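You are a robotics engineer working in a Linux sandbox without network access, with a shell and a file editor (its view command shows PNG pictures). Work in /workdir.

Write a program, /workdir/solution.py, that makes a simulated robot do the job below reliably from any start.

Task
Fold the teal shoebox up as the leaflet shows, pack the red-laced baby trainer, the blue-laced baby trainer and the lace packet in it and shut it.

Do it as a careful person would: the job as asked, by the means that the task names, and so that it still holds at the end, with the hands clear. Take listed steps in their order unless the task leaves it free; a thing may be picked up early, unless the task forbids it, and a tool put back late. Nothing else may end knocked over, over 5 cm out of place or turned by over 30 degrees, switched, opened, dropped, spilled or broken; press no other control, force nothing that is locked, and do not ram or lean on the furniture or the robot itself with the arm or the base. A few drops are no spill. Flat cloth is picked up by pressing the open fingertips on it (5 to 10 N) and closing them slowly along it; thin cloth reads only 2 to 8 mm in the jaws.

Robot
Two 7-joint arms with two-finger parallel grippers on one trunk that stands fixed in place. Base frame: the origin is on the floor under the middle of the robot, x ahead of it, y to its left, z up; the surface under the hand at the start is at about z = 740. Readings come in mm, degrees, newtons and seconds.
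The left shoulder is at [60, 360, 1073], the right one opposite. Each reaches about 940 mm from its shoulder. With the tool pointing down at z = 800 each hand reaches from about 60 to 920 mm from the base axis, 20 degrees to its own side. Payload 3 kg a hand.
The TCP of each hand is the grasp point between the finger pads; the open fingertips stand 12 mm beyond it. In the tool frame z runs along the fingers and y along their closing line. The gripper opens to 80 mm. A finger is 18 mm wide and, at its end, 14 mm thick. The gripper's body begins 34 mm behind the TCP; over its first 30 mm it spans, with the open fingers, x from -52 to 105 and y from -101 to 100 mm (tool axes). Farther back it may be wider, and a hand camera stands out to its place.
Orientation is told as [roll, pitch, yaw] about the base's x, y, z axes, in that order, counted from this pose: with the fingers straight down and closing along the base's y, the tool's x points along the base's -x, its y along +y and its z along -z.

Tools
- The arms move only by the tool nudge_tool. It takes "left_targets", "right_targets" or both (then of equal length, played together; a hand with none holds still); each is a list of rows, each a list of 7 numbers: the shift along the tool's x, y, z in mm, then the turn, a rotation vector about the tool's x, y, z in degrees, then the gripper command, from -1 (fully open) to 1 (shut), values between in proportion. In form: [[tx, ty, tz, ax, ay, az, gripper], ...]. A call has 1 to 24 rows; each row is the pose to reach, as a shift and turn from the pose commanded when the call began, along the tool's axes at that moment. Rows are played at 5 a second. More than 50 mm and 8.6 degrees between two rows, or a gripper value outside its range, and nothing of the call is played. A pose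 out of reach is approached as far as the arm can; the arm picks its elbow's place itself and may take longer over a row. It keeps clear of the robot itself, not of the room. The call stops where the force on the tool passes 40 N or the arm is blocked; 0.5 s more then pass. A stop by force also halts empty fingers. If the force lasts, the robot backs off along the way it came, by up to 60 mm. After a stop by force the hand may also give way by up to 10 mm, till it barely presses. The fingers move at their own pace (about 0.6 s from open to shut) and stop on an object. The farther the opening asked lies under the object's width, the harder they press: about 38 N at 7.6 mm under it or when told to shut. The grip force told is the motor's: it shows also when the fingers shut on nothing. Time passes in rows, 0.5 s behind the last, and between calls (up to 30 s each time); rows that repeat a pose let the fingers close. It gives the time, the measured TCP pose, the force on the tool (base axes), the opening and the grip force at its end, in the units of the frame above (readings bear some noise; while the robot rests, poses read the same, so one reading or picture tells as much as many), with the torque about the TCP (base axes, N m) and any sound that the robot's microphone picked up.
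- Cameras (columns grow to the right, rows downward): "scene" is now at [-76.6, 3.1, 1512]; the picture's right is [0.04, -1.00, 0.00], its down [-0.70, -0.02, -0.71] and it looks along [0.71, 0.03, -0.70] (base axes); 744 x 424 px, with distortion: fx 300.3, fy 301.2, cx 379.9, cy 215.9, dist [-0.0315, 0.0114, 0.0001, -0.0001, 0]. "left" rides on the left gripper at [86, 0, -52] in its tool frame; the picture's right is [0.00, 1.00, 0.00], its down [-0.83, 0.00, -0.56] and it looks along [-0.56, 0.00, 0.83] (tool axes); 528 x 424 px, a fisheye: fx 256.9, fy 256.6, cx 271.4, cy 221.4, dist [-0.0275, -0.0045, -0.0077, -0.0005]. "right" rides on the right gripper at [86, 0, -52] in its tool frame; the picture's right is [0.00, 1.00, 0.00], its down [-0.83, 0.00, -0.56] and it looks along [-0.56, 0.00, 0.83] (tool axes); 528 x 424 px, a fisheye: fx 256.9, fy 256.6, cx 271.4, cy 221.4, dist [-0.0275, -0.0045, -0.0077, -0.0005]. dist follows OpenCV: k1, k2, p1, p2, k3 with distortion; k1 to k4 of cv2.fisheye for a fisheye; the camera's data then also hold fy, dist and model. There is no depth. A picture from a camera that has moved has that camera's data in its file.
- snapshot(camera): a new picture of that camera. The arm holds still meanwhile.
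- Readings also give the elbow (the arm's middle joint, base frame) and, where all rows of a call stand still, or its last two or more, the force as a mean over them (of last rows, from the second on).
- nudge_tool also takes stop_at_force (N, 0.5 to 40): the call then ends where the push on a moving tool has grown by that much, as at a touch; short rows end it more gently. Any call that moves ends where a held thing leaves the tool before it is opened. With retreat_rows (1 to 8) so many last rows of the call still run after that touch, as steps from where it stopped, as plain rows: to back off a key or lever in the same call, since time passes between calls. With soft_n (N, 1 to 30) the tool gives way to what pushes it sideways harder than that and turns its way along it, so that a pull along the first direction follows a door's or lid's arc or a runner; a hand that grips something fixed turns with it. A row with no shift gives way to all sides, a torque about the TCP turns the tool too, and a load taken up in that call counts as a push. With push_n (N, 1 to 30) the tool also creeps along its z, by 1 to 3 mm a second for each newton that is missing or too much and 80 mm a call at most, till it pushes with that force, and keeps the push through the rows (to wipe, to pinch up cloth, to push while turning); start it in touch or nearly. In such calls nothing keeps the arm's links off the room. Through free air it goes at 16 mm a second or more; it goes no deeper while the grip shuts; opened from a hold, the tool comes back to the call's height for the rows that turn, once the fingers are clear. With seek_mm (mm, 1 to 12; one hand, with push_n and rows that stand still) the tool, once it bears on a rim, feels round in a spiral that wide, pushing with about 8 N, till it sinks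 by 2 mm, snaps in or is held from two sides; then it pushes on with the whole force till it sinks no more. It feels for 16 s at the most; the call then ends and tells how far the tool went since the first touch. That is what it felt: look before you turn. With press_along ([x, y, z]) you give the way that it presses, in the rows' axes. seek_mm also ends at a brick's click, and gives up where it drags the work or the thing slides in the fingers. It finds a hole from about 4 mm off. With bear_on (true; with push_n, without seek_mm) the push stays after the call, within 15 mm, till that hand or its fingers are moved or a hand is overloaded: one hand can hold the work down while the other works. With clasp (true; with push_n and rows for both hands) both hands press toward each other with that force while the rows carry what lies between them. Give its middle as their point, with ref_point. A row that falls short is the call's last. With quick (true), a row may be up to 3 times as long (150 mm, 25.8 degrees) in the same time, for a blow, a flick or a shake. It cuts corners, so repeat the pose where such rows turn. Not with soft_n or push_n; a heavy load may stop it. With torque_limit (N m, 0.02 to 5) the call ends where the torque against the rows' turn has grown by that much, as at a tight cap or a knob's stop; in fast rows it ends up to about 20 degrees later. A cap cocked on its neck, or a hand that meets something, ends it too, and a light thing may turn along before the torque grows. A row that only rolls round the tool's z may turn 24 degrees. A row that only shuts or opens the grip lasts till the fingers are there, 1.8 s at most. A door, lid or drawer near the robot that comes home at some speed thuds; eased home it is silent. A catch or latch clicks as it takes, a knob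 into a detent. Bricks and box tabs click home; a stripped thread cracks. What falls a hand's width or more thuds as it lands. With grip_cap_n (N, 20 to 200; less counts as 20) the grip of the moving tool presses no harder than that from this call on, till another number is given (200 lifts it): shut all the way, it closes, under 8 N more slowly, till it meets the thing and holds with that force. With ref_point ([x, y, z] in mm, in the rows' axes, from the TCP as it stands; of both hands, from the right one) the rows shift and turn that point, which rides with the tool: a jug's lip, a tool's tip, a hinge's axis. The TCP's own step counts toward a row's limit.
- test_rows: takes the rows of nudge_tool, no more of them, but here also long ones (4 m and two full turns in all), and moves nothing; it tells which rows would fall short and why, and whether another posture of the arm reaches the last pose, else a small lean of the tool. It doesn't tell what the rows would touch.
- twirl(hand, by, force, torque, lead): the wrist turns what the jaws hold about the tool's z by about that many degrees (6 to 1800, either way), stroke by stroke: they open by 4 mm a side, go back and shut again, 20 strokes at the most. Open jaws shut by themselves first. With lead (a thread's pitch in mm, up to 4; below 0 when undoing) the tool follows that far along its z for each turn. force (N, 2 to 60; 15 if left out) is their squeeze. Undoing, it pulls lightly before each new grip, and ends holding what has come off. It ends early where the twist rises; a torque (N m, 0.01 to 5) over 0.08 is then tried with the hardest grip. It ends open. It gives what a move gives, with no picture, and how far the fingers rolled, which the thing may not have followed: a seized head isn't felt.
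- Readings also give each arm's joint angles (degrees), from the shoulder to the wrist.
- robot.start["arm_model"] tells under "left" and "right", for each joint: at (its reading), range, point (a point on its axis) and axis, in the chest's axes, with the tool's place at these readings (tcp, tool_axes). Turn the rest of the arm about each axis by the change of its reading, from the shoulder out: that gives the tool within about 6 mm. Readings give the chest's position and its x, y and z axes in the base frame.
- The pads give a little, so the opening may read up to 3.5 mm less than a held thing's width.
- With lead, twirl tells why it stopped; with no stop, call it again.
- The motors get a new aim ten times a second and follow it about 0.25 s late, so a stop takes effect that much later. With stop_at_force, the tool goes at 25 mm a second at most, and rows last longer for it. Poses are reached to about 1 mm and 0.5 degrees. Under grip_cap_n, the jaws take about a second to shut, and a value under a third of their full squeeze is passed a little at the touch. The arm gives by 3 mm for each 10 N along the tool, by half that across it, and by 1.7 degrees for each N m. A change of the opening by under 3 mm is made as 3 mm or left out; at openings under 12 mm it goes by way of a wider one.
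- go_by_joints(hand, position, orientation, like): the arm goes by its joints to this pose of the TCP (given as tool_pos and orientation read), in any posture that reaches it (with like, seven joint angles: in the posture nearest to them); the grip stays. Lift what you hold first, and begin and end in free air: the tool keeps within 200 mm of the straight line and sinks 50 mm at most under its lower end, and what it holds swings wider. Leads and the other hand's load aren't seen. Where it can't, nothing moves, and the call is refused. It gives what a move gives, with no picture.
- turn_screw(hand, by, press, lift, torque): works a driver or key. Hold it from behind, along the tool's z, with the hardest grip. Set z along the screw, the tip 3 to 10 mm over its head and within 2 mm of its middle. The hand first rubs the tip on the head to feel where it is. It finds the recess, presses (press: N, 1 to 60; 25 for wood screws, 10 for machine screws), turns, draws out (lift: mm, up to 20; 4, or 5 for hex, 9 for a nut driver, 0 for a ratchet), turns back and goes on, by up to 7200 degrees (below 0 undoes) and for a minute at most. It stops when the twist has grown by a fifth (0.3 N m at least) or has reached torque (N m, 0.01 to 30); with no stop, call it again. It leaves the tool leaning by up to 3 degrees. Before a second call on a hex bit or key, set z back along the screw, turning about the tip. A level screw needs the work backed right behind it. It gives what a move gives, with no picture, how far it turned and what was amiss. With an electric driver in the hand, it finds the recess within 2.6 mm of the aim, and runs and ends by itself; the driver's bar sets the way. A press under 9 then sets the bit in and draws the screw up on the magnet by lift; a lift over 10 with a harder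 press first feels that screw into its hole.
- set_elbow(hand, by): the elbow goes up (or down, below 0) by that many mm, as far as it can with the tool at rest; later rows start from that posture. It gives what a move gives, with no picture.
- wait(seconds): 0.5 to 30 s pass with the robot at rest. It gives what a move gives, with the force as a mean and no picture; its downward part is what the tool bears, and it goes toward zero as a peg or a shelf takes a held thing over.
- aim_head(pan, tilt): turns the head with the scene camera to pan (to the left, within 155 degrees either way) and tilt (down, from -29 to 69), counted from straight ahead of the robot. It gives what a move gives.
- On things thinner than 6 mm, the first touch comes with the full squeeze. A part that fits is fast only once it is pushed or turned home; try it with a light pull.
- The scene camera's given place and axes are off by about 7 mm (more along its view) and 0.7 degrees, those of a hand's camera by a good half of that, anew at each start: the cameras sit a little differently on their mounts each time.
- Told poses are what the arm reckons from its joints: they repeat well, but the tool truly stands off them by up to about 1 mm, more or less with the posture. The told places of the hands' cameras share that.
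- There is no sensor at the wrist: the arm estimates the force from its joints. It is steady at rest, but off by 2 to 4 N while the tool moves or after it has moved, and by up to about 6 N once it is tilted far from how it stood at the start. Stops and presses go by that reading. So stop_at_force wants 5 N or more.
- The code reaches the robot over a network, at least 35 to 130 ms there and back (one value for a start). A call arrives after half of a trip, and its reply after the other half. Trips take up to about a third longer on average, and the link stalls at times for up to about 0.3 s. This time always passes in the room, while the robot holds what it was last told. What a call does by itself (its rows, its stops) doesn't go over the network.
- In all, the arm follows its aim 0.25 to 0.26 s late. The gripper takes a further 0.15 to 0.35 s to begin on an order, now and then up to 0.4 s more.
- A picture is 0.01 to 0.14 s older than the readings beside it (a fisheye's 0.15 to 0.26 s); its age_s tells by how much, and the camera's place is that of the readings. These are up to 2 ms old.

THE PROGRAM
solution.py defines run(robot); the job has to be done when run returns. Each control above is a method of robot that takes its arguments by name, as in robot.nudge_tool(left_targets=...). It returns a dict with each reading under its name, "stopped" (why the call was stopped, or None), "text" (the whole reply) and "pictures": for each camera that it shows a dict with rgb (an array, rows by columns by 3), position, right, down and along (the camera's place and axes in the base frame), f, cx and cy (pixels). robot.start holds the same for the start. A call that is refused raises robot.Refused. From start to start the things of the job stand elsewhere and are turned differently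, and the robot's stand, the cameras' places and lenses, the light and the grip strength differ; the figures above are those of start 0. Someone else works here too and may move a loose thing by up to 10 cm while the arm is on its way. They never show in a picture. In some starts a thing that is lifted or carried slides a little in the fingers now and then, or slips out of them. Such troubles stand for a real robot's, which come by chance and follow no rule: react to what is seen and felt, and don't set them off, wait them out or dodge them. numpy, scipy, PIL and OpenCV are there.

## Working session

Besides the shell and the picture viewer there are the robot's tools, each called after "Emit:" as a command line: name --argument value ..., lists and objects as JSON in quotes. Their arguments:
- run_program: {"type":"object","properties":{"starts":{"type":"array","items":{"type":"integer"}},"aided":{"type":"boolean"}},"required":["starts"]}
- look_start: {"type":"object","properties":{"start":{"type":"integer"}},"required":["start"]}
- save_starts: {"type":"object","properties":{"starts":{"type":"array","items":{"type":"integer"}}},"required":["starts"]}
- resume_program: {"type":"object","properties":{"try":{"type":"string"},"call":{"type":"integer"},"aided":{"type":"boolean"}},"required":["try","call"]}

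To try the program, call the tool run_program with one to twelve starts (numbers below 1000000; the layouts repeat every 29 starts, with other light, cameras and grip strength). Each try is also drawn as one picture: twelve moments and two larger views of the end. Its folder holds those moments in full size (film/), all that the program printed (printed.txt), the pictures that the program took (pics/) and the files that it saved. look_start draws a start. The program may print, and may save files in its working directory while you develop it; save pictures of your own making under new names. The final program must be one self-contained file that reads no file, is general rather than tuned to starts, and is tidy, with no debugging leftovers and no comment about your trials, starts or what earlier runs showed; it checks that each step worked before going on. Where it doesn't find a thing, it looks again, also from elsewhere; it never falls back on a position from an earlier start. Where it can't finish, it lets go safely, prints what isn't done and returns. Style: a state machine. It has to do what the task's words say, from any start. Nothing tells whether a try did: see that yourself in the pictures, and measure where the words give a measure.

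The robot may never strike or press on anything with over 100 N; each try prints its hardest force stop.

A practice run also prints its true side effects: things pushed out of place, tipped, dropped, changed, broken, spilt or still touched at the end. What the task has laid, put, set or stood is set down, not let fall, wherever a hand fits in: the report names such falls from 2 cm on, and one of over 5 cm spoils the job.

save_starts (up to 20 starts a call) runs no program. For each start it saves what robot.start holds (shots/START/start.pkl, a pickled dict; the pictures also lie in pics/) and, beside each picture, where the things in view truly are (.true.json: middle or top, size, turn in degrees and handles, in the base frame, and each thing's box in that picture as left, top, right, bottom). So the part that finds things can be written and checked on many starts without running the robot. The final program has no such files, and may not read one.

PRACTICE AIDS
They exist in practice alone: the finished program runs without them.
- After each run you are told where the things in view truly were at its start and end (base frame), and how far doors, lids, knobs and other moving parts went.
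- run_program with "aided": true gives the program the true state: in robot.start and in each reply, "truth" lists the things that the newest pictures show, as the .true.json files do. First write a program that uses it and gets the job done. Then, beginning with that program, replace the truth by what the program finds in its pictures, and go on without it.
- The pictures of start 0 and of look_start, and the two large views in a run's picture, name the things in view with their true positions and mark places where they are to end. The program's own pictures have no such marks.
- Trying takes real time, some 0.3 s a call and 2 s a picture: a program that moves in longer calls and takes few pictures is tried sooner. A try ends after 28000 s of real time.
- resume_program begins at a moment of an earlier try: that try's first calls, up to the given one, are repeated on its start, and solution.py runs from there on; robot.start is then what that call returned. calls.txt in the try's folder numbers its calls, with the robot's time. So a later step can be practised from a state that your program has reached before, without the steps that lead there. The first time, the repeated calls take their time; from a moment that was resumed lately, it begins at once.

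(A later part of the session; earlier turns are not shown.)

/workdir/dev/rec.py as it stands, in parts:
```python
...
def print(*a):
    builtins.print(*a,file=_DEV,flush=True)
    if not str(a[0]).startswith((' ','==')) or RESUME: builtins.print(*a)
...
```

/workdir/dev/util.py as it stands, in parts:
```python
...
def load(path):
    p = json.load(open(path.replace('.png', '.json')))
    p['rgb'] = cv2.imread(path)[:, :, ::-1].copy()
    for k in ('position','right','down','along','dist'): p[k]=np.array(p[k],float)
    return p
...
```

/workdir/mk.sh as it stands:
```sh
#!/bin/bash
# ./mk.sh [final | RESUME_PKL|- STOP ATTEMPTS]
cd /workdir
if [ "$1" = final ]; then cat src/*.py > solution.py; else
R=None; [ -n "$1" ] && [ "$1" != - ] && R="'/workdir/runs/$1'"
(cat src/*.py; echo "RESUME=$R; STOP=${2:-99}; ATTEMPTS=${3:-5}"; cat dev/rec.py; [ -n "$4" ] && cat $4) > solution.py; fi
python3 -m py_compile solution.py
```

```bash
cd /workdir; cat src/40_moves.py
```

```text
DRAG_SPOTS = [(176, 0), (-176, 0), (40, -84), (-40, -84), (30, 248), (-30, 248),
              (101, 175), (-101, 175), (108, -80), (-108, -80)]
BESIDE = (240, -40, 200)
AISLE = 3.0         # the packet lies so far to the right, as the left wing, held longer, leans in more


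class Moves:
    """The hands' moves on the box. Points are given in its frame, mirrored for the left hand where they use side()."""

    def __init__(self, arms):
        self.arms = arms

    def press(self, hand, box, point, axes, posture, gap=0.0):
        """Hold the card down with the fingertips."""
        arms, point = self.arms, np.array([*point, CARD])
        arms.swing(hand, box.touch(point + 110 * UP, axes, -UP, gap, 40), posture)
        arms.go(hand, box.touch(point + 6 * UP, axes, -UP, gap, 22), box.touch(point - 3 * UP, axes, -UP, gap, 4))
        self.bear(hand, 25)

    def bear(self, hand, force):
        """Sink the hand, which is about in touch, till it bears down with that force."""
        arms = self.arms
        for _ in range(4):
            lacking = force - arms.force(hand)[2]
            if abs(lacking) < 3:
                return
            arms.go(hand, arms.shift(hand, -UP * np.clip(lacking / 4.5, -3, 3.5)))

    def let_go(self, hand, box, away):
        arms = self.arms
        arms.go(hand, arms.shift(hand, 12 * UP), arms.shift(hand, box.axes @ away, 35))

    def stand_aside(self, hand, *places):
        """Take the raised hand out to its own side of those places."""
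        outward = 1 if hand == "left" else -1
        x, y, _ = self.arms.aim[hand][0]
        y = outward * max(outward * y, *(outward * place.origin[1] + 250 for place in places))
        self.arms.go(hand, Way(np.array([x, y, BOARD + 265])))

    def stroke(self, box, goal, edge):
        """One drag of the flat blank toward `goal`, with a fingertip of each hand pressed on it."""
        arms = self.arms
        spots = [box((u, v, 0)) for u, v in DRAG_SPOTS]
        twist, travel = wrap(goal.yaw - box.yaw), goal(HUB) - box(HUB)

        def slide(point, share):
            """The blank follows the fingertips by about 72 %."""
            arm = point - box(HUB)
            return (turn(UP, twist * share) @ arm - arm + travel * share) / 0.72

        share = min(1.0, 65 / max(np.linalg.norm(slide(point, 0.1)) * 10 for point in spots))
        spots = [p for p in spots if min(edge.local(p + k * slide(p, share))[0] for k in (0, 0.9)) > 15]
        ends = {"left": max(spots, key=lambda p: p[1]), "right": min(spots, key=lambda p: p[1])}
        drags = {hand: slide(point, share) for hand, point in ends.items()}
        facing = {"left": attitude(145, -35, 4), "right": attitude(215, 35, 4)}
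        starts = {hand: ends[hand] - 0.15 * drags[hand] + CARD * UP - facing[hand] @ foremost(facing[hand], -UP)
                  for hand in HANDS}
        rows = np.ceil(max(map(np.linalg.norm, drags.values())) / 7)
        try:
            arms.move({hand: [Way(starts[hand] + 70 * UP, facing[hand], 0), Way(starts[hand] + 6 * UP, step=20),
                              Way(starts[hand] - 2.5 * UP, step=3)] for hand in HANDS})
            arms.move({hand: [arms.shift(hand, drags[hand], np.linalg.norm(drags[hand]) / rows + 0.01), Way()]
                       for hand in HANDS})
        except Trouble as trouble:
            print(f"A stroke ends early: {trouble}.")
        arms.move({hand: [arms.shift(hand, 12 * UP, 4), arms.shift(hand, 210 * UP, 45, 80), Way()] for hand in HANDS})
        arms.resync()

    def fold_front(self, box):
        """Hook the front wall's end, which juts over the table's edge, and bend the wall well past upright."""
        arms = self.arms
        hook, push = attitude(-90, -90, 30), attitude(-90, -90, 25)
        under = (0, 0.7, 0.7)
        arms.swing("right", box.touch((-80, -130, 70), hook, under), (25, 0, 0, 158, 82, 24, -136))
        self.press("left", box, (25, 20), attitude(70, 70, 24), (-20, 45, 55, 128, -30, 22, -60))

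        def along(angle):
            point, normal = spot({"front": angle}, "front", -66, -100)
            return box.touch(point, blend(hook, push, (angle - 50) / 40), normal)

        lift = [box.touch(spot({"front": angle}, "front", -80, -113)[0] + (0, 7, -12), hook, under, step=6)
                for angle in range(0, 61, 10)]
        arms.go("right", box.touch((-80, -130, 10), hook, under, step=25), box.touch((-80, -130, -17), hook, under),
                box.touch((-80, -106, -17), hook, under, step=5), *lift, *map(along, (*range(70, 121, 10), 125)))
        arms.go("right", *map(along, range(115, 59, -10)), box.touch((-66, -115, 40), push, (0, 1, 0)),
                box.way((0, -170, 150), push, step=30))
        self.let_go("left", box, (40, 150, 150))

    def fold_back(self, box):
        """Hook the tuck's jutting corner, swing the lid over and bend the back wall till it stays upright."""
        arms = self.arms

        def at(u, v, w, lean, step=10.0):
            return box.touch((u, v, w), attitude(90, 90, lean), (0, -0.7, 0.7), step=step)

        def along(angle):
            point, normal = spot({"back": angle}, "back", np.interp(angle, (95, 130), (50, 20)), 102)
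            return box.touch(point, attitude(90, 90, np.interp(angle, (95, 120), (42, 25))), normal)

        arms.swing("left", at(-73, 295, 70, 30, 40), (11, -3, 0, 163, 67, 30, -139))
        self.press("right", box, (186, 0), attitude(0, 0, 20), (7, 49, 27, 80, -11, 72, -146), gap=60)
        arms.go("left", at(-73, 292, 10, 30, 25), at(-73, 292, -17, 30), at(-73, 266, -17, 30, 5), at(-73, 263, 15, 35, 6),
                at(-68, 250, 45, 52))
        arms.go("left", at(-35, 243, 62, 50), at(0, 235, 76, 55), at(55, 212, 98, 65), at(55, 182, 108, 69),
                at(55, 146, 112, 70), at(55, 100, 90, 63), at(55, 72, 66, 52), along(95),
                *map(along, (*range(105, 146, 10), 152)))
        for _ in range(6):
            above = arms.position("left")[2] - along(160).position[2]
            if above < 0.7 or arms.force("left")[2] > 28:
                break
            arms.go("left", arms.shift("left", -UP * min(3, 1.5 * above)))
        arms.go("left", *map(along, range(150, 89, -10)), at(50, 95, 52, 45), at(50, 160, 130, 30, 30),
                at(50, 230, 220, 10, 40))
        self.let_go("right", box, (30, -120, 200))

    @staticmethod
    def holding(box, hand, lift=0.0, gap=0.0, step=8.0, out=0.0, roll=0.0):
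        """The pose in which that hand pinches the front wall near its own end; `roll` tips the box over that end."""
        tip, pivot = turn((0, 1, 0), roll), np.array([85.5, 0, 0])
        point = pivot + tip @ (np.array([55, -56 - out, 43 + lift]) - pivot)
        return box.side(hand).way(point, tip @ attitude(0, 0, 29), gap, step)

    def pinch_front(self, hand, box):
        arms = self.arms
        posture = (30, 30, 0, 120, 15, 48, -160) if box.yaw > -45 else (35, 10, -8, 143, 62, 30, -100)
        arms.swing(hand, self.holding(box, hand, 200, 60, 40, 60), posture)
        arms.go(hand, self.holding(box, hand, 90, 60, 35, 55), self.holding(box, hand, 40, 60, 25, 16), grip_cap_n=200)
        if arms.go(hand, self.holding(box, hand, 20, 60, 5, 14), stop_at_force=10):
            raise Trouble("a finger has come down on the front wall")
        arms.go(hand, self.holding(box, hand, -4, 60, 10, 14), self.holding(box, hand, 0, 14, 3, 1), self.holding(box, hand),
                Way(), Way())
        if not 0.6 < arms.gap(hand) < 6:
            raise Trouble("the front wall is not between the fingers")

    def leave_front(self, hand, box):
        self.arms.go(hand, self.holding(box, hand, 0, 56, 8, 10), Way(), self.holding(box, hand, 40, 56, 15, 16),
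                     box.side(hand).way((200, -90, 190), attitude(0), 56, 40))

    def carry(self, box, goal):
        """Slide the box by its front wall."""
        travel, twist = goal.origin - box.origin, wrap(goal.yaw - box.yaw)
        self.stand_aside("left", box, goal)
        self.pinch_front("right", box)
        self.arms.go("right", *(self.holding(Frame(box.origin + travel * min(1, 2 * share), box.yaw + twist * share),
                                             "right", step=14) for share in np.linspace(0, 1, 13)[1:]))
        self.leave_front("right", goal)

    def slide(self, hand, box, goal):
        """Slide the folded box by the top of a side wall, over what is packed in it."""
        def at(frame, w, gap, step):
            return frame.side(hand).way((83, -20, w), DOWN, gap, step)

        self.stand_aside(OTHER[hand], box, goal)
        self.arms.go(hand, box.side(hand).way((200, -40, 265), DOWN, step=40), box.side(hand).way((200, -40, 110), DOWN, 30, 40),
                     at(box, 85, 30, 25), at(box, 53, 30, 10), at(box, 53, 0, 10), Way(), Way(), grip_cap_n=200)
        self.arms.go(hand, at(goal, 53, 0, 10), Way(), Way(gap=30), Way(), at(goal, 85, 30, 12),
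                     goal.side(hand).way(BESIDE, DOWN, step=40))

    def fold_ears(self, hand, box):
        """Sweep the back ear round with one finger; sweep the front ear round and squeeze it on its wall."""
        arms, side, holder = self.arms, box.side(hand), OTHER[hand]

        def tip(u, v, w, camera, lean, gap, step=8.0, toward=0):
            return side.way((u, v, w), attitude(camera, toward, lean), gap, step, (0, -gap / 2, TIP))

        arms.swing(hand, tip(200, 88, 110, 0, 32, 80, toward=-18), (-5, 15, 12, 135, 58, 40, -125))
        self.press(holder, box.side(holder), (184, 0), attitude(0, 0, 6), (0, 20, 25, 128, -10, 30, -65), gap=60)
        arms.go(hand, tip(175, 88, 36, 0, 32, 80, 25, -18), tip(128, 86, 30, 0, 32, 80, 10, -18),
                tip(129, 70, 15, 0, 29, 80), tip(127, 46, 14, 0, 29, 80), tip(117, 30, 15, -10, 29, 60))
        arms.go(hand, tip(105, 21, 17, -40, 26, 50), tip(92, 19, 20, -70, 18, 50), tip(74, 20, 22, -85, 8, 50),
                tip(56, 29, 21, -90, 0, 50), tip(49, 46, 21, -90, 0, 50))
        arms.go(hand, tip(46, 26, 22, -90, 0, 50), tip(42, 6, 26, -90, 0, 50), tip(45, -20, 85, -90, 0, 50, 20),
                tip(120, -80, 90, -40, 15, 70, 30), tip(134, -115, 75, 0, 30, 70, 30), tip(132, -112, 18, 0, 30, 70, 20),
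                tip(126, -56, 18, 0, 30, 70))
        arms.go(hand, tip(114, -38, 18, 0, 30, 70), tip(96, -28, 22, 0, 25, 70), tip(77, -26, 26, 0, 18, 55),
                tip(60, -31, 27, 0, 12, 45))
        arms.go(hand, tip(56, -42, 26, 0, 12, 28, 4), tip(55, -52, 24, 0, 12, 14, 4), tip(55, -56, 24, 0, 12, 6, 3), Way())
        arms.go(hand, tip(54, -45, 24, 0, 12, 50), Way(), tip(50, -45, 85, 0, 12, 50, 15), tip(200, -40, 170, 0, 20, 50, 40))
        self.let_go(holder, box.side(holder), (40, -30, 170))

    def right_back_wall(self, hand, box):
        """Stand the back wall up by pushing the lid's wing from behind."""
        arms, side = self.arms, box.side(hand)

        def tip(u, v, w, step=10.0):
            return side.way((u, v, w), attitude(0, 0, 33), 0, step, (0, 0, TIP))

        arms.swing(hand, tip(200, 160, 130), (-5, 15, 12, 135, 58, 40, -125))
        arms.go(hand, tip(112, 150, 108, 20), tip(112, 110, 115), tip(112, 52, 116))
        arms.go(hand, tip(112, 115, 116), tip(200, 115, 130, 25))

    def right_lid(self, hand, box, back):
        """Pinch the wing of a lid that leans forward and bend its crease backward, with the back wall at that angle."""
        arms, side, now = self.arms, box.side(hand), (box.folds["back"], box.folds["lid"])

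        def at(angles, u, v, gap, step):
            point = spot(dict(zip(("back", "lid"), angles)), "lid", u, v, CARD / 2)[0]
            return side.way(point, turn((1, 0, 0), sum(angles) - 90) @ attitude(0, 0, 45), gap, step)

        arms.swing(hand, at(now, 206, 236, 80, 30), (-5, 15, 12, 135, 58, 40, -125))
        arms.go(hand, at(now, 106, 186, 80, 15), Way(gap=0), Way(), Way(), Way(), grip_cap_n=200)
        if not 0.6 < arms.gap(hand) < 6:
            raise Trouble("the wing is not between the fingers")
        arms.go(hand, at((back, -now[1]), 106, 188, 0, 4), *[Way()] * 8)
        arms.go(hand, at((90, 0), 106, 187, 0, 4), Way(gap=60), Way(), at((90, 0), 206, 236, 60, 15))

    def roll_side(self, hand, box):
        """With the box tipped by the other hand, hook the side flap, raise it and roll it over the ears."""
        arms, side, holder = self.arms, box.side(hand), OTHER[hand]

        def lower(u, w, step=8.0):
            return side.way((u, 0, w), attitude(-90, 0, 35), 80, step, (0, -40, TIP))

        def upper(u, w, step=8.0):
            return side.way((u, 0, w), attitude(-90, 0, 25), 48, step, (0, 24 + FINGER, TIP))

        def over(outer, inner, lean, gap, step=8.0):
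            point, normal = spot({"Rout": outer, "Rtop": inner / 2, "Rin": inner / 2}, "Rin", 185.7, 0)
            return side.touch(point, attitude(-90, 0, lean), normal, gap, step, 1)

        arms.swing(hand, lower(270, 130), (-20, 12, 38, 143, 48, 34, -42))
        arms.go(holder, self.holding(box, holder, roll=10, step=2))
        arms.go(hand, lower(228, 50, 25), lower(222, 23), lower(190, 23))
        arms.move({holder: [self.holding(box, holder, step=1)], hand: [lower(184, 27, 1.5)]})
        arms.go(hand, lower(172, 48), lower(155, 66), lower(120, 88), lower(79, 90), lower(52, 78))
        arms.go(hand, lower(79, 92, 15), lower(120, 92, 15), lower(160, 92, 15), lower(185, 125, 20),
                upper(185, 130, 25), upper(175, 75, 20))
        arms.go(hand, upper(135, 82), over(60, 38, 25, 48), over(75, 50, 25, 48), over(90, 70, 25, 48))
        arms.go(hand, over(91, 90, 25, 48), over(91, 110, 22, 46), over(90, 125, 17, 40, 3), over(90, 140, 12, 32, 3))

    def lock_side(self, hand, box):
        """Close the jaws to the double wall's thickness, so that its tabs meet their slots, and press it home with the palm."""
        arms, side = self.arms, box.side(hand)
        arms.go(hand, side.way((76, 0, 36), attitude(-90, 0, 8), 26, 2), side.way((76, 0, 30), attitude(-90, 0, 6), 26, 2),
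                Way(), side.way((80, 0, 29), attitude(-90, 0, 3), 18, 5), grip_cap_n=200)
        for gap, hardest in ((7.5, 16), (7, 16), (8, 16), (7.5, 27), (6.5, 22), (8.5, 22), (7, 27)):
            arms.go(hand, side.way((83, 0, 29), DOWN, 14, 4), Way(gap=gap), Way(), Way())
            for _ in range(3):
                if arms.gap(hand) > 10:
                    arms.go(hand, arms.shift(hand, 2 * UP, gap=0), Way(), Way())
            try:
                arms.go(hand, side.way((83, 0, 25), DOWN, step=1.5))
                for force in range(6, hardest + 1, 5):
                    if arms.clicks < 2:
                        self.bear(hand, force)
            except Trouble as trouble:
                print(f"A push on the wall ends early: {trouble}.")
            arms.go(hand, side.way((83, 0, 25), DOWN, step=4), Way(gap=16), Way())
            if arms.clicks >= 2:
                arms.go(hand, side.way((83, 0, 90), DOWN, 24, 15), side.way(BESIDE, attitude(-60), step=40))
                return
        raise Trouble("the tabs have not clicked")

    def spread_trainers(self, hand, box, between):
        """Make room for the packet by opening the jaws between the trainers."""
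        arms, side = self.arms, box.side(hand)
        arms.go(hand, side.way((200, -40, 265), DOWN, 0, 40), side.way((200, -40, 110), DOWN, 0, 40),
                box.way((between, -12, 110), DOWN, 0, 30), box.way((between, -12, 55), DOWN, 0, 15), grip_cap_n=200)
        if arms.go(hand, box.way((between, -12, 31), DOWN, 0, 4), stop_at_force=10):
            raise Trouble("there is no room between the trainers")
        arms.go(hand, box.way((AISLE, -12, 31), DOWN, 0, 4), *(Way(gap=gap) for gap in range(7, 36, 4)), Way(), Way(),
                Way(gap=22), Way())
        arms.go(hand, box.way((AISLE, -12, 110), DOWN, step=14), side.way(BESIDE, DOWN, step=40))

    def pinch_tuck(self, hand, box):
        arms, side, axes = self.arms, box.side(hand), attitude(0, 0, 12)
        top = spot(box.folds, "tuck", 0, 264)[0]
        arms.swing(hand, side.way((15, top[1], 270), axes, 70), (25, 5, -5, 135, 10, 45, -60))
        arms.go(hand, side.way(top, axes, 70, 15), side.way((0, 56, 208), axes, 0, 3), Way(), Way(), Way(), grip_cap_n=200)
        if not 0.6 < arms.gap(hand) < 6:
            raise Trouble("the tuck is not between the fingers")

    def leave_tuck(self, hand):
        arms = self.arms
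        arms.go(hand, Way(gap=70), Way(), arms.shift(hand, 60 * UP, 20))

    def fold_wing(self, hand, box):
        """Sweep the wing round with one finger and squeeze it flat on the lid. The hand keeps its hold."""
        arms, side, axes = self.arms, box.side(hand), attitude(0, 0, 70)

        def along(angle, gap=80):
            point, normal = spot({"back": 90, "Rwing": angle}, "Rwing", 78.5 + np.interp(angle, (90, 150), (38, 34)), 165)
            return side.touch(point, axes, normal, gap, 10, 1)

        arms.go(hand, side.way((240, 90, 265), attitude(0), step=40))
        arms.swing(hand, side.way((210, 130, 150), axes, 80), (-20, 35, 35, 120, 70, 70, -120))
        arms.go(hand, side.way((125, 130, 112), axes, 80, 25), *map(along, range(0, 151, 15)))
        arms.go(hand, along(158, 50), side.way((58, 58, 112), axes, 22, 5), side.way((56, 55, 112), axes, 0, 3),
                Way(), Way(), Way(), grip_cap_n=200)
        if not 3 < arms.gap(hand) < 12:
            raise Trouble("the wing is not folded")

    def leave_wing(self, hand, box):
        side, axes = box.side(hand), attitude(0, 0, 70)
        self.arms.go(hand, Way(gap=80), side.way((58, 40, 112), axes, step=8), side.way((75, 30, 118), axes, step=8),
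                     side.way((130, 30, 135), axes, step=15), side.way((230, 30, 200), attitude(0, 0, 35), step=35))

    @staticmethod
    def on_wall(hand, box, u, w, step):
        """The pose of a nearly level hand, its camera up, with the fingertips' lower edge at (u, w)."""
        return box.side(hand).way((u, -32, w), attitude(180, 0, 80), 27, step, (-9, 0, TIP))

    def steady(self, hand, box):
        """Hold the box still by the top of a side wall, clear of the lid and its wing."""
        self.arms.swing(hand, self.on_wall(hand, box, 200, 170, 30), (-23, 40, 32, 129, 85, 59, 13))
        self.arms.go(hand, *(self.on_wall(hand, box, *at) for at in ((120, 85, 25), (81, 64, 12), (81, 56, 3))))
        self.bear(hand, 11)

    def leave_wall(self, hand, box):
        self.arms.go(hand, *(self.on_wall(hand, box, *at) for at in ((82, 62, 3), (120, 85, 12), (200, 200, 30))))

    def fold_tuck(self, hand, box):
        """Sweep the tuck forward with the front finger and take the lid's ridge between the jaws."""
        arms, side, axes = self.arms, box.side(hand), attitude(0)

        def along(angle, gap=80):
            point, normal = spot({"back": 90, "tuck": angle}, "tuck", 10, 262.5)
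            return side.touch(point, axes, normal, gap, 10, 1)

        arms.swing(hand, side.way((40, 135, 270), axes, 80), (25, 5, -5, 135, 10, 45, -60))
        arms.go(hand, side.way((10, 130, 218), axes, 80, 25), *map(along, (*range(0, 91, 15), 100)),
                *(along(100, gap) for gap in (70, 60, 50, 40)), Way())

    def catch_tuck(self, hand, box, lid):
        """Fold the tuck of a lid that has sprung back, and take the ridge between the jaws with the lid at that angle."""
        arms, side = self.arms, box.side(hand)

        def along(share, gap=80, lift=0, step=5):
            now = np.interp(share, (0, 0.5), (box.folds["lid"], lid))
            folds = {"back": 91, "lid": now, "tuck": np.interp(share, (0, 1), (box.folds["tuck"], 111))}
            return side.way(spot(folds, "tuck", 10, 260)[0] + lift * UP, self.following(now), gap, step, (0, gap / 2, TIP))

        arms.swing(hand, along(0, lift=110, step=30), (25, 5, -5, 135, 10, 45, -60))
        arms.go(hand, along(0, lift=12, step=20), *map(along, np.linspace(0, 1, 7)), *(along(1, gap) for gap in (70, 60, 50, 40)),
                Way())

    @staticmethod
    def following(lid):
        """The hand's axes for that angle of the lid: it turns with the lid till the tuck is in, then rights itself."""
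        return attitude(0, -90, np.interp(lid, (33, 64, 69, 73, 78), (0, 31, 21, 10, 0)))

    def astride(self, hand, box, lid, step=4.0):
        """The pose with a fingertip on the lid and one on the tuck. From 33 degrees on, the rear one keeps its spot."""
        first, gap = min(lid, 33), 40
        hinge, ridge = (spot({"back": 91, "lid": first}, "lid", 10, v)[0] for v in (113, 222.5))
        behind, ahead = np.tan(np.radians(first)), np.tan(np.radians(67 - first))
        depth = gap / (behind + ahead)
        tip = hinge + turn((1, 0, 0), lid - first) @ (ridge - hinge + (0, depth * behind + 1, 0.5 - depth))
        return box.side(hand).way(tip, self.following(lid), gap, step, (0, -gap / 2, TIP))

    def lower_lid(self, hand, box, start):
        """Carry the lid down by its ridge till the tuck's edge is inside the front wall."""
        arms = self.arms
        arms.go(hand, *(self.astride(hand, box, lid) for lid in (2, 8, 15, 22, 28, 33, 39, 45, 51, 57) if lid >= start))
        if arms.go(hand, self.astride(hand, box, 64), stop_at_force=11):
            raise Trouble("the tuck does not go in")

    def over_lid(self, hand, box):
        way = self.astride(hand, box, box.folds["lid"], 20)
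        self.arms.swing(hand, Way(way.position + 120 * UP, way.axes, way.gap), (25, 5, -5, 135, 10, 45, -60))
        self.arms.go(hand, Way(way.position + 15 * UP, step=20))

    def press_lid(self, hand, box, start):
        arms = self.arms
        arms.go(hand, *(self.astride(hand, box, lid) for lid in (69, 73, 78, 84) if lid >= start), self.astride(hand, box, 89, 2))
        self.bear(hand, 12)
        arms.go(hand, arms.shift(hand, 15 * UP), arms.shift(hand, 130 * UP, 25), box.side(hand).way(BESIDE, attitude(0), 80, 35))

    def draw_back(self, hand):
        """Draw a low hand back along its fingers and raise it."""
        arms = self.arms
        if arms.position(hand)[2] < BOARD + 250:
            gap = 70 if 0.6 < arms.gap(hand) < 20 else arms.gap(hand)
            arms.go(hand, Way(gap=gap), Way(), Way(), arms.shift(hand, -70 * arms.axes(hand)[:, 2], 12))
            x, y, z = arms.aim[hand][0]
            outward = 60 if hand == "left" else -60
            arms.go(hand, Way(np.array([x, y + outward / 2, max(z, BOARD + 130)]), step=20),
                    Way(np.array([max(x, 420), y + outward, BOARD + 265]), step=30))

    def withdraw(self):
        """Take both hands away. One that pinches the card goes last, unless it is in the other's way."""
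        self.arms.resync()
        first, second = sorted(HANDS, key=lambda hand: 0.6 < self.arms.gap(hand) < 6)
        try:
            self.draw_back(first)
        except Trouble:
            self.draw_back(second)
            second = first
        self.draw_back(second)
```

```bash
cd /workdir; cat src/10_geom.py src/15_box.py src/20_arms.py src/60_run.py; cat dev/trace.py; cat dev/rec.py; cat /tmp/e.py
```

```text
"""Folds the teal shoebox from its flat blank, packs two baby trainers and a lace packet in it and shuts it.

A state machine (STATES, at the end) runs the steps. Each one works on the box as the hand cameras last saw it and checks its
own work; a step that fails is tried again after the hands have let go and looked anew. Lengths are in mm, angles in degrees.
"""
import cv2
import numpy as np
from scipy.spatial.transform import Rotation

HANDS = ("left", "right")
OTHER = {"left": "right", "right": "left"}
UP = np.array([0.0, 0.0, 1.0])
TIP = 12.2          # fingertips beyond the TCP
FINGER = 12.4       # thickness of a fingertip
CARD = 1.6
BOARD = 746.0       # height of the board that the things lie on


class Trouble(Exception):
    """A step did not go as it should."""


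def turn(axis, degrees):
    axis = np.asarray(axis, float)
    return Rotation.from_rotvec(axis / np.linalg.norm(axis) * np.radians(degrees)).as_matrix()


def wrap(degrees, period=360.0):
    return (degrees + period / 2) % period - period / 2


def heading(degrees):
    return np.array([np.cos(np.radians(degrees)), np.sin(np.radians(degrees)), 0.0])


def attitude(camera, toward=0.0, lean=0.0):
    """Tool axes: fingers down, the camera's side at heading `camera`, the wrist leaning `toward`."""
    return turn(heading(toward + 90), lean) @ turn(UP, camera) @ np.diag([1.0, -1.0, -1.0])


DOWN = attitude(-90)


def foremost(axes, direction, gap=0.0, finger=0):
    """The point (tool frame) that leads in `direction`, of both fingertips or of one (finger = 1 or -1)."""
    faces = (finger * gap / 2 if finger else -gap / 2 - FINGER, (finger or 1) * (gap / 2 + FINGER))
    corners = np.array([(x, y, TIP) for x in (-9, 9) for y in faces])
    ahead = axes.T @ np.asarray(direction, float) / np.linalg.norm(direction)
    reach = corners @ ahead
    middle = np.average(corners, axis=0, weights=np.exp((reach - reach.max()) / 5))
    return middle + ahead * (reach.max() - middle @ ahead)


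class Frame:
    """A level frame on the board. With mirror = -1 its first axis is reversed."""

    def __init__(self, origin, yaw, mirror=1):
        self.origin = np.array(origin, float)
        self.yaw = wrap(float(yaw))
        self.mirror = mirror
        self.axes = turn(UP, yaw) @ np.diag([mirror, 1.0, 1.0])

    def __call__(self, point):
        return self.origin + np.asarray(point, float) @ self.axes.T

    def local(self, point):
        return (np.asarray(point, float) - self.origin) @ self.axes

    def side(self, hand):
        """The frame whose first axis points to that hand's side."""
        return Frame(self.origin, self.yaw, 1 if hand == "right" else -1)

    def way(self, point, axes, gap=None, step=8.0, part=(0, 0, 0)):
        """A waypoint that puts `part` of the tool at `point`, both given in this frame."""
        position = self(np.asarray(point, float) - axes @ np.asarray(part, float))
        return Way(position, self.axes @ axes @ np.diag([1.0, self.mirror, 1.0]), gap, step)

    def touch(self, point, axes, direction, gap=0.0, step=8.0, finger=0):
        """A waypoint that puts the fingertip leading in `direction` at `point`."""
        return self.way(point, axes, gap, step, foremost(axes, direction, gap, finger))


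class Way:
    """A waypoint of the TCP; None keeps what was before. `step` is the travel of one row in mm."""

    def __init__(self, position=None, axes=None, gap=None, step=40.0):
        self.position, self.axes, self.gap, self.step = position, axes, gap, step


def mirrored(outline):
    return [(-u, v) for u, v in outline][::-1]


def box_panels():
    """name: (parent, point on the crease, its axis, outline), flat, u to the right and v to the lid."""
    ear = [(83, 57.5), (136, 57.5), (136, 95), (112, 109), (83, 111)]
    panels = {
        "base": (None, None, None, [(-85.5, -56), (85.5, -56), (85.5, 56), (-85.5, 56)]),
        "front": ("base", (0, -56), (-1, 0),
                  [(-83, -113), (-10, -113), (-7, -106), (0, -103), (7, -106), (10, -113), (83, -113),
                   (83, -56), (-83, -56)]),
        "back": ("base", (0, 56), (1, 0), [(-83, 56), (83, 56), (83, 113), (-83, 113)]),
        "lid": ("back", (0, 113), (1, 0),
                [(-78.5, 113), (78.5, 113), (78.5, 218), (73.5, 222.5), (-73.5, 222.5), (-78.5, 218)]),
        "tuck": ("lid", (0, 222.5), (1, 0),
                 [(-73.5, 222.5), (73.5, 222.5), (73, 255), (67, 269), (54, 275), (-54, 275), (-67, 269), (-73, 255)]),
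    }
    for side, sign in (("R", 1), ("L", -1)):
        for name, parent, crease, outline in (
                ("fe", "front", 83, [(u, -v) for u, v in ear][::-1]),
                ("be", "back", 83, ear),
                ("out", "base", 85.5, [(85.5, -56), (142.5, -56), (142.5, 56), (85.5, 56)]),
                ("top", side + "out", 142.5, [(142.5, -54), (147.7, -54), (147.7, 54), (142.5, 54)]),
                ("in", side + "top", 147.7, [(147.7, -54), (204, -51), (204, 51), (147.7, 54)]),
                ("wing", "lid", 78.5,
                 [(78.5, 114), (88, 116), (100, 124), (112, 137), (127, 162), (127, 200), (78.5, 218)])):
            panels[side + name] = (parent, (crease * sign, 0), (0, -sign), outline if sign > 0 else mirrored(outline))
    return panels


PANELS = box_panels()


def placements(folds):
    """Rotation and shift of every panel for the given crease angles."""
    placed = {"base": (np.eye(3), np.zeros(3))}
    for name, (parent, point, axis, _) in PANELS.items():
        if parent:
            bend, point = turn((*axis, 0), folds.get(name, 0.0)), np.array([*point, CARD / 2])
            axes, shift = placed[parent]
            placed[name] = (axes @ bend, axes @ (point - bend @ point) + shift)
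    return placed


def spot(folds, name, u, v, w=0.0):
    """Where the point (u, v, w) of a panel lies, and the normal of the panel's inner face."""
    axes, shift = placements(folds)[name]
    return axes @ np.array([u, v, w], float) + shift, axes[:, 2]


def blend(first, second, share):
    twist = Rotation.from_matrix(first.T @ second).as_rotvec()
    return first @ Rotation.from_rotvec(twist * np.clip(share, 0, 1)).as_matrix()


class Arms:
    """Plays waypoints as rows and keeps track of the commanded poses."""

    def __init__(self, robot):
        self.robot = robot
        self.reading = robot.start
        self.chains = {hand: Chain(robot.start["arm_model"][hand], np.array(robot.start["chest position"]))
                       for hand in HANDS}
        self.aim = {}
        self.clicks = 0
        self.laden = None
        self.opening = {hand: self.gap(hand) for hand in HANDS}
        self.resync()

    def position(self, hand):
        return np.array(self.reading[hand + "_tool_pos"], float)

    def axes(self, hand):
        angles = self.reading[hand + "_orientation"]
        return Rotation.from_euler("xyz", angles, degrees=True).as_matrix() @ np.diag([-1.0, 1.0, -1.0])

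    def gap(self, hand):
        return float(self.reading[hand + "_finger_gap"])

    def force(self, hand):
        return np.array(self.reading[hand + "_contact_force"], float)

    def resync(self, hands=HANDS):
        for hand in hands:
            self.aim[hand] = (self.position(hand), self.axes(hand))

    def miss(self, hand, pose=None):
        """How far the hand is off a pose, in shares of what counts as not reached. A loaded arm gives way."""
        position, axes = (pose or self.aim[hand])[:2]
        twist = Rotation.from_matrix(self.axes(hand).T @ axes).magnitude()
        slack = 1 + max(0, np.linalg.norm(self.force(hand)) - 8) / 12
        return max(np.linalg.norm(self.position(hand) - position) / 13, np.degrees(twist) / 7) / slack

    def poses(self, hand, ways):
        (position, axes), gap = self.aim[hand], self.opening[hand]
        out = []
        for way in ways:
            goal = position if way.position is None else np.asarray(way.position, float)
            goal_axes = axes if way.axes is None else way.axes
            goal_gap = gap if way.gap is None else way.gap
            twist = Rotation.from_matrix(axes.T @ goal_axes).as_rotvec()
            count = int(max(1, np.ceil(np.linalg.norm(goal - position) / way.step),
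                            np.ceil(np.degrees(np.linalg.norm(twist)) / min(8.0, 2 + way.step / 2))))
            for share in np.arange(1, count + 1) / count:
                out.append((position + (goal - position) * share,
                            axes @ Rotation.from_rotvec(twist * share).as_matrix(), goal_gap))
            position, axes, gap = goal, goal_axes, goal_gap
        return out

    def rows(self, hand, poses):
        origin, basis = self.aim[hand]
        return [[*(basis.T @ (position - origin)).tolist(),
                 *np.degrees(Rotation.from_matrix(basis.T @ axes).as_rotvec()).tolist(),
                 float(np.clip(1 - gap / 40, -1, 1))] for position, axes, gap in poses]

    def play(self, part, options):
        """Play {hand: poses} in one call. The number of rows that are still to be played."""
        rows = {hand + "_targets": self.rows(hand, path) for hand, path in part.items()}
        self.reading = self.robot.nudge_tool(**rows, **options)
        self.clicks += self.reading["text"].count("click")
        for hand, path in part.items():
            self.aim[hand], self.opening[hand] = path[-1][:2], path[-1][2]
        if not self.reading["stopped"] and all(self.miss(hand) < 1 for hand in part):
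            return 0
        self.resync(HANDS if self.reading["stopped"] else part)
        away = sum(np.array([self.miss(hand, pose) for pose in path]) for hand, path in part.items())
        return len(away) - int(np.argmin(away))

    def move(self, paths, **options):
        """Play {hand: waypoints}. True if a touch that was asked for ended the move."""
        poses = {hand: self.poses(hand, ways) for hand, ways in paths.items()}
        length = max(map(len, poses.values()))
        first = shortfalls = 0
        while first < length:
            last = min(first + 24, length)
            left = self.play({hand: (path + path[-1:] * length)[first:last] for hand, path in poses.items()}, options)
            stopped = self.reading["stopped"] or ""
            if "left the tool" in stopped:
                if self.laden:
                    self.laden = None
                    raise Trouble("the thing has slipped out of the fingers")
            elif stopped:
                if "stop_at_force" in options:
                    return True
                raise Trouble(f"the arm was stopped: {stopped}")
            shortfalls += left > 0
            if shortfalls > 2:
                raise Trouble("an arm does not reach its pose")
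            first = last - left
        return False

    def turning(self, hand, way):
        """Waypoints that lead the upright hand to `way`, turning the way round that its wrist allows, or None."""
        position, axes = self.aim[hand]
        camera, goal = (np.degrees(np.arctan2(a[1, 0], a[0, 0])) for a in (axes, way.axes))
        short = wrap(goal - camera)
        for twist in (short, short - np.copysign(360, short)):
            ways = [Way(position + (way.position - position) * share, attitude(camera + twist * share), way.gap, way.step)
                    for share in np.linspace(0, 1, int(abs(twist) / 32) + 2)[1:]]
            angles = self.reading[hand + "_joint angles"]
            for each in ways:
                angles = None if angles is None else self.chains[hand].solve(each, angles, 5)
            if angles is not None:
                return ways
        return None

    def swing(self, hand, way, posture):
        """Go through free air by the joints, so that the arm ends near `posture`."""
        angles = Rotation.from_matrix(way.axes @ np.diag([-1.0, 1.0, -1.0])).as_euler("xyz", degrees=True)
        for swivel in (0, 5, -5, 12, -12):
            like = self.chains[hand].solve(way, posture + swivel * np.array([-1, 0, 1, 0, 0, 0, 0]))
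            if like is None:
                continue
            try:
                self.reading = self.robot.go_by_joints(hand=hand, position=way.position.tolist(),
                                                       orientation=angles.tolist(), like=like.tolist())
            except self.robot.Refused:
                continue
            self.resync(HANDS if self.reading["stopped"] else (hand,))
            if self.reading["stopped"]:
                raise Trouble(f"the arm was stopped: {self.reading['stopped']}")
            break
        self.go(hand, way)

    def go(self, hand, *ways, **options):
        return self.move({hand: ways}, **options)

    def shift(self, hand, offset, step=8.0, gap=None):
        return Way(self.aim[hand][0] + np.asarray(offset, float), None, gap, step)
ATTEMPTS = 7


def run(robot):
    job = Job(robot)
    state = failures = 0
    while state < len(STATES) and failures < ATTEMPTS:
        name, act = STATES[state]
        try:
            if failures:
                job.let_go()
                if job.box:
                    job.look()
            act(job)
            state, failures = state + 1, 0
        except (Trouble, robot.Refused) as trouble:
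            print(f"Trying to {name}: {trouble}.")
            failures += 1
    if state == len(STATES):
        print("The box is folded, packed and shut.")
        return
    try:
        job.let_go()
    except (Trouble, robot.Refused) as trouble:
        print(f"Letting go: {trouble}.")
    print("Not done: " + "; ".join(name for name, _ in STATES[state:]) + ".")
def tell(job,tag='',cams=('scene','right','left'),names=None):
    r=job.eyes.robot._r; T={}
    for c in cams: T.update({t['name']:t for t in r.snapshot(camera=c).get('truth',[])})
    b=T.get('teal shoebox'); A=job.arms
    print('>>',tag,(job.box.local(b['centre'])[:2].round().tolist(),round(wrap(b['yaw']-job.box.yaw)),b['tilt']) if b else None,' '.join(f"{short(n)}={t['now']:.1f}" for n,t in sorted(T.items()) if 'now' in t and abs(t['now'])>3 and (not names or short(n) in names)),
          *[f"|{h[0]}{job.box.local(A.position(h)).round().astype(int).tolist()}F{A.force(h).round().astype(int).tolist()}g{A.gap(h):.1f}".replace(' ','') for h in HANDS],'clicks',A.clicks)
    return T
def setup(robot,n,box=None,opening=None):
    D=pickle.load(open(RESUME,'rb')); spy=Spy(robot,D['first'],n); job=Job(spy); spy.job=job; e=job.eyes
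    e.mounts.update(D['mounts']); e.edge=Frame(*D['edge']); job.box=Box(*D['box']); job.goods=[Good(*x) for x in D['goods']]; job.places=D.get('places',{RED:-40,BLUE:40})
    if box: job.box=Box(box[:2],box[2],job.box.folds)
    if opening: job.arms.opening=dict(zip(HANDS,opening))
    return job
def traced(job,**k):
    mv=job.arms.move
    def f(*a,**o):
        try: return mv(*a,**o)
        finally: tell(job,job.eyes.robot.n,**k)
    job.arms.move=f


# ---- dev layer
import pickle, os
_S={'teal shoebox ':'', 'left ':'L','right ':'R','front ear':'fe','back ear':'be','lid wing':'wing','outer wall':'out','inner wall':'in','wall top':'top',' wall':'',' flap':''}
def short(n):
    for a,b in _S.items(): n=n.replace(a,b)
    return n
GN={RED:'red-laced baby trainer',BLUE:'blue-laced baby trainer',PACKET:'lace packet'}
_LOG=open('log.txt','w'); _DEV=open('dev.txt','w')
import builtins
def print(*a):
    builtins.print(*a,file=_DEV,flush=True)
    if not str(a[0]).startswith((' ','==')) or RESUME: builtins.print(*a)
def _wait(self, seconds=0.5): self.reading = self.robot.wait(seconds=seconds)
Arms.wait=_wait
class Spy:
    def __init__(s,r,first=None,n=0):
        s._r=r; s.start=dict(r.start); s.n=n; s.rec=[]; s.T={}; s.tag=''; s.last=r.start; s.job=None
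        if first: s.start['arm_model']=first['arm_model']; s.start['pictures']=first['pictures']
    def __getattr__(s,n):
        f=getattr(s._r,n)
        if n=='Refused': return f
        def g(*a,**k):
            s.n+=1
            try: o=f(*a,**k)
            except s._r.Refused as e:
                print('   REFUSED',s.n,n,str(e)[:150]); raise
            if n=='snapshot':
                p=dict(o['pictures'][k['camera']]); p['rgb']=cv2.imencode('.png',p['rgb'])[1]
                T={t['name']:t for t in o.get('truth',[])}; s.T.update({a:dict(b,n=s.n) for a,b in T.items()})
                s.rec.append(dict(n=s.n,tag=s.tag,hand=k['camera'],pic=p,T=T,reading={a:b for a,b in s.last.items() if a not in('pictures','truth','text')}))
            else:
                s.last=o; b=getattr(s,'job',None); b=b and b.box
                if b: _LOG.write(f"{s.n} {n[:5]} t{o['t']:.0f} "+' '.join(f"{h[0]}{b.local(o[h+'_tool_pos']).round().astype(int).tolist()}F{np.round(o[h+'_contact_force']).astype(int).tolist()}g{o[h+'_finger_gap']:.1f}".replace(' ','') for h in HANDS if n!='nudge_tool' or h+'_targets' in k or np.abs(o[h+'_contact_force']).max()>6)+(' STOP' if o['stopped'] else '')+'\n'); _LOG.flush()
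            for l in o.get('text','').split('\n'):
                if l.strip() and not l.startswith(('t:','left','right','chest','head','scene','truth','taken','stops so far')): print('   TEXT',s.n,l[:110])
            return o
        return g
    def fresh(s,k=3): return {a:b for a,b in s.T.items() if b['n']>s.n-k}
def _wrap(cls,name,after):
    f=getattr(cls,name)
    def g(s,*a,**k):
        o=f(s,*a,**k); after(s,o,*a,**k); return o
    setattr(cls,name,g)
def _box(s,b,*a,**k):
    T=s.robot.fresh(); t=T.get('teal shoebox'); F={short(n):x['now'] for n,x in T.items() if 'now' in x}
    s.robot.rec[-1]['box']=(b.origin,b.yaw,b.folds)
    print('  box',s.robot.n,b.origin[:2].round(),round(b.yaw,1),('err',(b.origin[:2]-t['centre'][:2]).round(1).tolist(),round(wrap(b.yaw-t['yaw']),1)) if t else '','m%.3f'%_M[0],
          ' '.join(f"{n}={v:.0f}"+(f"/{F[n]:.0f}" if n in F else '') for n,v in b.folds.items() if v!=90 or abs(F.get(n,90)-90)>7))
_M=[0]
_best=Eyes.best
def _best2(guesses,views):
    b=_best(guesses,views); _M[0]=b.misfit(views); return b
Eyes.best=staticmethod(_best2)
_wrap(Eyes,'box',_box)
def _good(s,g,*a,**k):
    for g in (g if isinstance(g,list) else [g]):
        if g is None: print('  good None'); continue
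        t=s.robot.fresh().get(GN.get(g.name))
        print('  good',s.robot.n,str(g.name)[:4],g.origin[:2].round(),round(g.yaw),g.lie,'m%.1f'%g.misfit,('err',g.local([*t['centre']])[:2].round(1).tolist(),round(wrap(g.yaw-t['yaw'],180)),t['tilt']) if t else '')
_wrap(Eyes,'again',_good); _wrap(Eyes,'goods',_good)
_corners=Load.corners
def _held(s):
    try: return _corners(s)
    finally:
        r=s.eyes.robot; A=s.eyes.arms; t=r.fresh(1).get(GN[s.good.name]); r.rec[-1]['held']=s.good.name
        if hasattr(s,'sag'):
            c=s.slid(s.hull,s.sag,s.tilt)@DOWN.T
            print('  held',r.n,'mid %.1f sag %.1f tilt %.1f'%((c[:,1].min()+c[:,1].max())/2,s.sag,s.tilt),'bias',s.bias.round().tolist(),'gap',A.gap(s.hand),('true',((np.array(t['centre'])-A.position(s.hand))@A.axes(s.hand)@DOWN.T).round(1).tolist(),t['tilt']) if t else '')
Load.corners=_held
def _packed(s,o,name,box):
    T=s.robot.fresh(3); t=T.get(GN[name])
    print('  at_box',name[:4],None if o is None else o.round().astype(int).tolist(),t and (box.local(t['centre']).round().astype(int).tolist(),round(wrap(t['yaw']-box.yaw)),t['tilt']))
_wrap(Eyes,'at_box',_packed)
_stroke=Moves.stroke; _K=[0]; _L=[]
def _stroke2(s,box,goal,edge):
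    _K[0]+=1; _L.append((box(HUB)[:2].round().astype(int).tolist(),round(box.yaw))); return _stroke(s,box,goal,edge)
Moves.stroke=_stroke2
def _state(i,name,act):
    def g(job):
        r=job.eyes.robot; r.job=job; r.tag=name; job.arms.wait(); e=job.eyes
        pickle.dump(dict(i=i,n=r.n,first={k:r.start[k] for k in('arm_model','pictures')},mounts=e.mounts,edge=e.edge and (e.edge.origin,e.edge.yaw),box=job.box and (job.box.origin,job.box.yaw,job.box.folds),goods=[(x.name,x.origin,x.yaw,x.lie) for x in job.goods],places=job.places,aims=job.aims,clicks=job.arms.clicks),open(f'state_{r.n}.pkl','wb'))
        print('==',i,name,'call',r.n,'t%.0f'%job.arms.reading['t'],'strokes %d %s'%(_K[0],_L) if i==2 else '',('edge',e.edge.origin[0].round(1),round(e.edge.yaw,1),[(t['centre'][0]-220,t['yaw']+90) for t in [r.T.get('packing kit board')] if t],[m.round(1).tolist() for m in e.mounts.values()]) if i==1 else '')
        try: act(job)
        except Trouble:
            A=job.arms; print('  TROUBLE at',r.n,*[(h[0],job.box and job.box.local(A.position(h)).round().tolist(),A.force(h).round().tolist(),A.gap(h),np.round(A.reading[h+'_joint angles']).astype(int).tolist()) for h in HANDS]); raise
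        if i==STOP: raise SystemExit
    return name,g
STATES[:]=[_state(i,*s) for i,s in enumerate(STATES)]
_run=run; _init=Job.__init__
def run(robot):
    D=pickle.load(open(RESUME,'rb')) if RESUME else None
    spy=Spy(robot,D and D['first'],D['n'] if D else 0)
    if D:
        del STATES[:D['i']]
        def init(job,r):
            _init(job,r); e=job.eyes; e.mounts.update(D['mounts']); e.edge=Frame(*D['edge']); job.box=Box(*D['box']); job.goods=[Good(*x) for x in D['goods']]; job.places=D.get('places',{RED:-40,BLUE:40}); job.aims=D.get('aims',{}); job.arms.clicks=D.get('clicks',0)
            job.arms.opening={h:80 if job.arms.gap(h)>78 else job.arms.gap(h) for h in HANDS}
            if 7<=D['i']<=10: job.look()
        Job.__init__=init
    try: _run(spy)
    except SystemExit: pass
    finally: pickle.dump(spy.rec,open('rec.pkl','wb'))
def run(robot):
    job=setup(robot,210); A=job.arms
    traced(job,cams=('scene',),names=('back','lid','tuck','Rwing','Rout','Rtop','Rin'))
    try: job.side_wall('right')
    except (Trouble) as t: print('T',t)
```

```bash
cd /workdir; ls runs | tail -12; python3 - <<'E'
import pickle
D=pickle.load(open('runs/098_start1044/state_251.pkl','rb')); print(D['i'],D['n'],D['box'])
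E
./mk.sh 098_start1044/state_251.pkl 6 3; echo ok
```

```text
098_start1046
098_start1047
098_start1048
098_start1049
098_start1050
098_start1051
098_start1052
100_start1044
101_start1049
102_start1049
103_start1049
104_start1049
6 251 (array([547.8322076 , -39.57062764, 746.        ]), -89.99008727655568, {'front': 90, 'back': np.float64(88.26047634899894), 'lid': np.float64(1.5683268322022452), 'tuck': np.float64(8.245593960409547), 'Lfe': np.float64(91.76832835626851), 'Lbe': np.float64(87.24075101217677), 'Rfe': 90, 'Rbe': 90, 'Rout': 90, 'Rtop': 90, 'Rin': 90})
ok
```

Emit:
resume_program --try "098_start1044" --call 251 --aided true

```text
start 1044: the program ran to its end; ended at 496 s after 29 calls; force stops 0; side effects: none; picture: runs/105_start1044/film.png
truly, at the start (base frame, mm): teal shoebox middle [587.0, 46.0, 747.0], turned -89.0 degrees; red-laced baby trainer middle [774.0, 321.0, 766.0], turned -49.0 degrees; teal shoebox inside top [591.0, 46.0, 748.0], turned -89.0 degrees; blue-laced baby trainer middle [774.0, -246.0, 766.0], turned 23.0 degrees; lace packet middle [658.0, -275.0, 755.0], turned 89.0 degrees; teal shoebox left wall top middle [585.0, 191.0, 747.0], turned to -0.0 degrees (shut 90.0, open 0.0); teal shoebox left outer wall middle [585.0, 160.0, 747.0], turned to 0.0 degrees (shut 90.0, open 0.0); teal shoebox left inner wall middle [584.0, 221.0, 747.0], turned to -0.0 degrees (shut 90.0, open 0.0); teal shoebox left front ear middle [503.0, 152.0, 747.0], turned to -0.0 degrees (shut 90.0, open 0.0); teal shoebox right inner wall middle [590.0, -130.0, 747.0], turned to -0.0 degrees (shut 90.0, open 0.0); teal shoebox right wall top middle [590.0, -100.0, 747.0], turned to -0.0 degrees (shut 90.0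, open 0.0); teal shoebox left back ear middle [668.0, 155.0, 747.0], turned to 0.0 degrees (shut 90.0, open 0.0); teal shoebox right front ear middle [506.0, -64.0, 747.0], turned to -0.0 degrees (shut 90.0, open 0.0); teal shoebox right outer wall middle [589.0, -69.0, 747.0], turned to 0.0 degrees (shut 90.0, open 0.0); teal shoebox front wall middle [503.0, 44.0, 747.0], turned to 0.0 degrees (shut 90.0, open 0.0); teal shoebox back wall middle [672.0, 47.0, 747.0], turned to -0.0 degrees (shut 90.0, open 0.0)
truly, at the end (base frame, mm): teal shoebox middle [547.0, -40.0, 747.0], turned -90.0 degrees; red-laced baby trainer middle [775.0, 321.0, 766.0], turned -49.0 degrees; teal shoebox inside top [551.0, -40.0, 748.0], turned -90.0 degrees; blue-laced baby trainer middle [775.0, -245.0, 766.0], turned 23.0 degrees; lace packet middle [659.0, -275.0, 755.0], turned 89.0 degrees; teal shoebox left lid wing middle [603.0, 58.0, 861.0], turned to 0.0 degrees (shut 90.0, open 0.0); teal shoebox tuck flap middle [597.0, -40.0, 939.0], turned to 8.0 degrees (shut 90.0, open 0.0); teal shoebox right lid wing middle [602.0, -139.0, 861.0], turned to 1.4 degrees (shut 90.0, open 0.0); teal shoebox left wall top middle [548.0, 44.0, 804.0], turned to 88.1 degrees (shut 90.0, open 0.0); teal shoebox lid middle [603.0, -40.0, 859.0], turned to 2.2 degrees (shut 90.0, open 0.0); teal shoebox right wall top middle [547.0, -124.0, 804.0], turned to 87.4 degrees (shut 90.0, open 0.0); teal shoebox left outer wall middle [548.0, 46.0, 776.0], turned to 89.5 degrees (shut 90.0, open 0.0); teal shoebox left inner wall middle [548.0, 41.0, 776.0], turned to 91.6 degrees (shut 90.0, open 0.0); teal shoebox right outer wall middle [547.0, -126.0, 776.0], turned to 89.5 degrees (shut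 90.0, open 0.0); teal shoebox right inner wall middle [547.0, -121.0, 776.0], turned to 91.9 degrees (shut 90.0, open 0.0); teal shoebox back wall middle [604.0, -40.0, 776.0], turned to 89.3 degrees (shut 90.0, open 0.0)
truly, parts that move: teal shoebox left wall top turns from 90 (shut) to 0 (open) degrees: -0 at the start, -0.1 to 103.7 on the way, 88.1 at the end; teal shoebox left outer wall turns from 90 (shut) to 0 (open) degrees: 0 at the start, -3.3 to 90.5 on the way, 89.5 at the end; teal shoebox left inner wall turns from 90 (shut) to 0 (open) degrees: -0 at the start, -0 to 105.7 on the way, 91.6 at the end; teal shoebox left front ear turns from 90 (shut) to 0 (open) degrees: -0 at the start, -0 to 172 on the way, 89.5 at the end; teal shoebox right inner wall turns from 90 (shut) to 0 (open) degrees: -0 at the start, -0 to 107.9 on the way, 91.9 at the end; teal shoebox right wall top turns from 90 (shut) to 0 (open) degrees: -0 at the start, -0.1 to 87.4 on the way, 87.4 at the end; teal shoebox left back ear turns from 90 (shut) to 0 (open) degrees: 0 at the start, -29.4 to 163.7 on the way, 89.5 at the end; teal shoebox right front ear turns from 90 (shut) to 0 (open) degrees: -0 at the start, -0 to 172 on the way, 89.5 at the end
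== 6 roll and lock the left wall call 252 t438  
   TEXT 268 stopped in row 3 (left hand): the held thing left the tool; the commanded pose is now the measured one
   TEXT 271 heard: click, click
  box 280 [549. -40.] -90.8 ('err', [2.2, -0.2], -0.8) m0.027 back=91 lid=2/2 tuck=7/8
```

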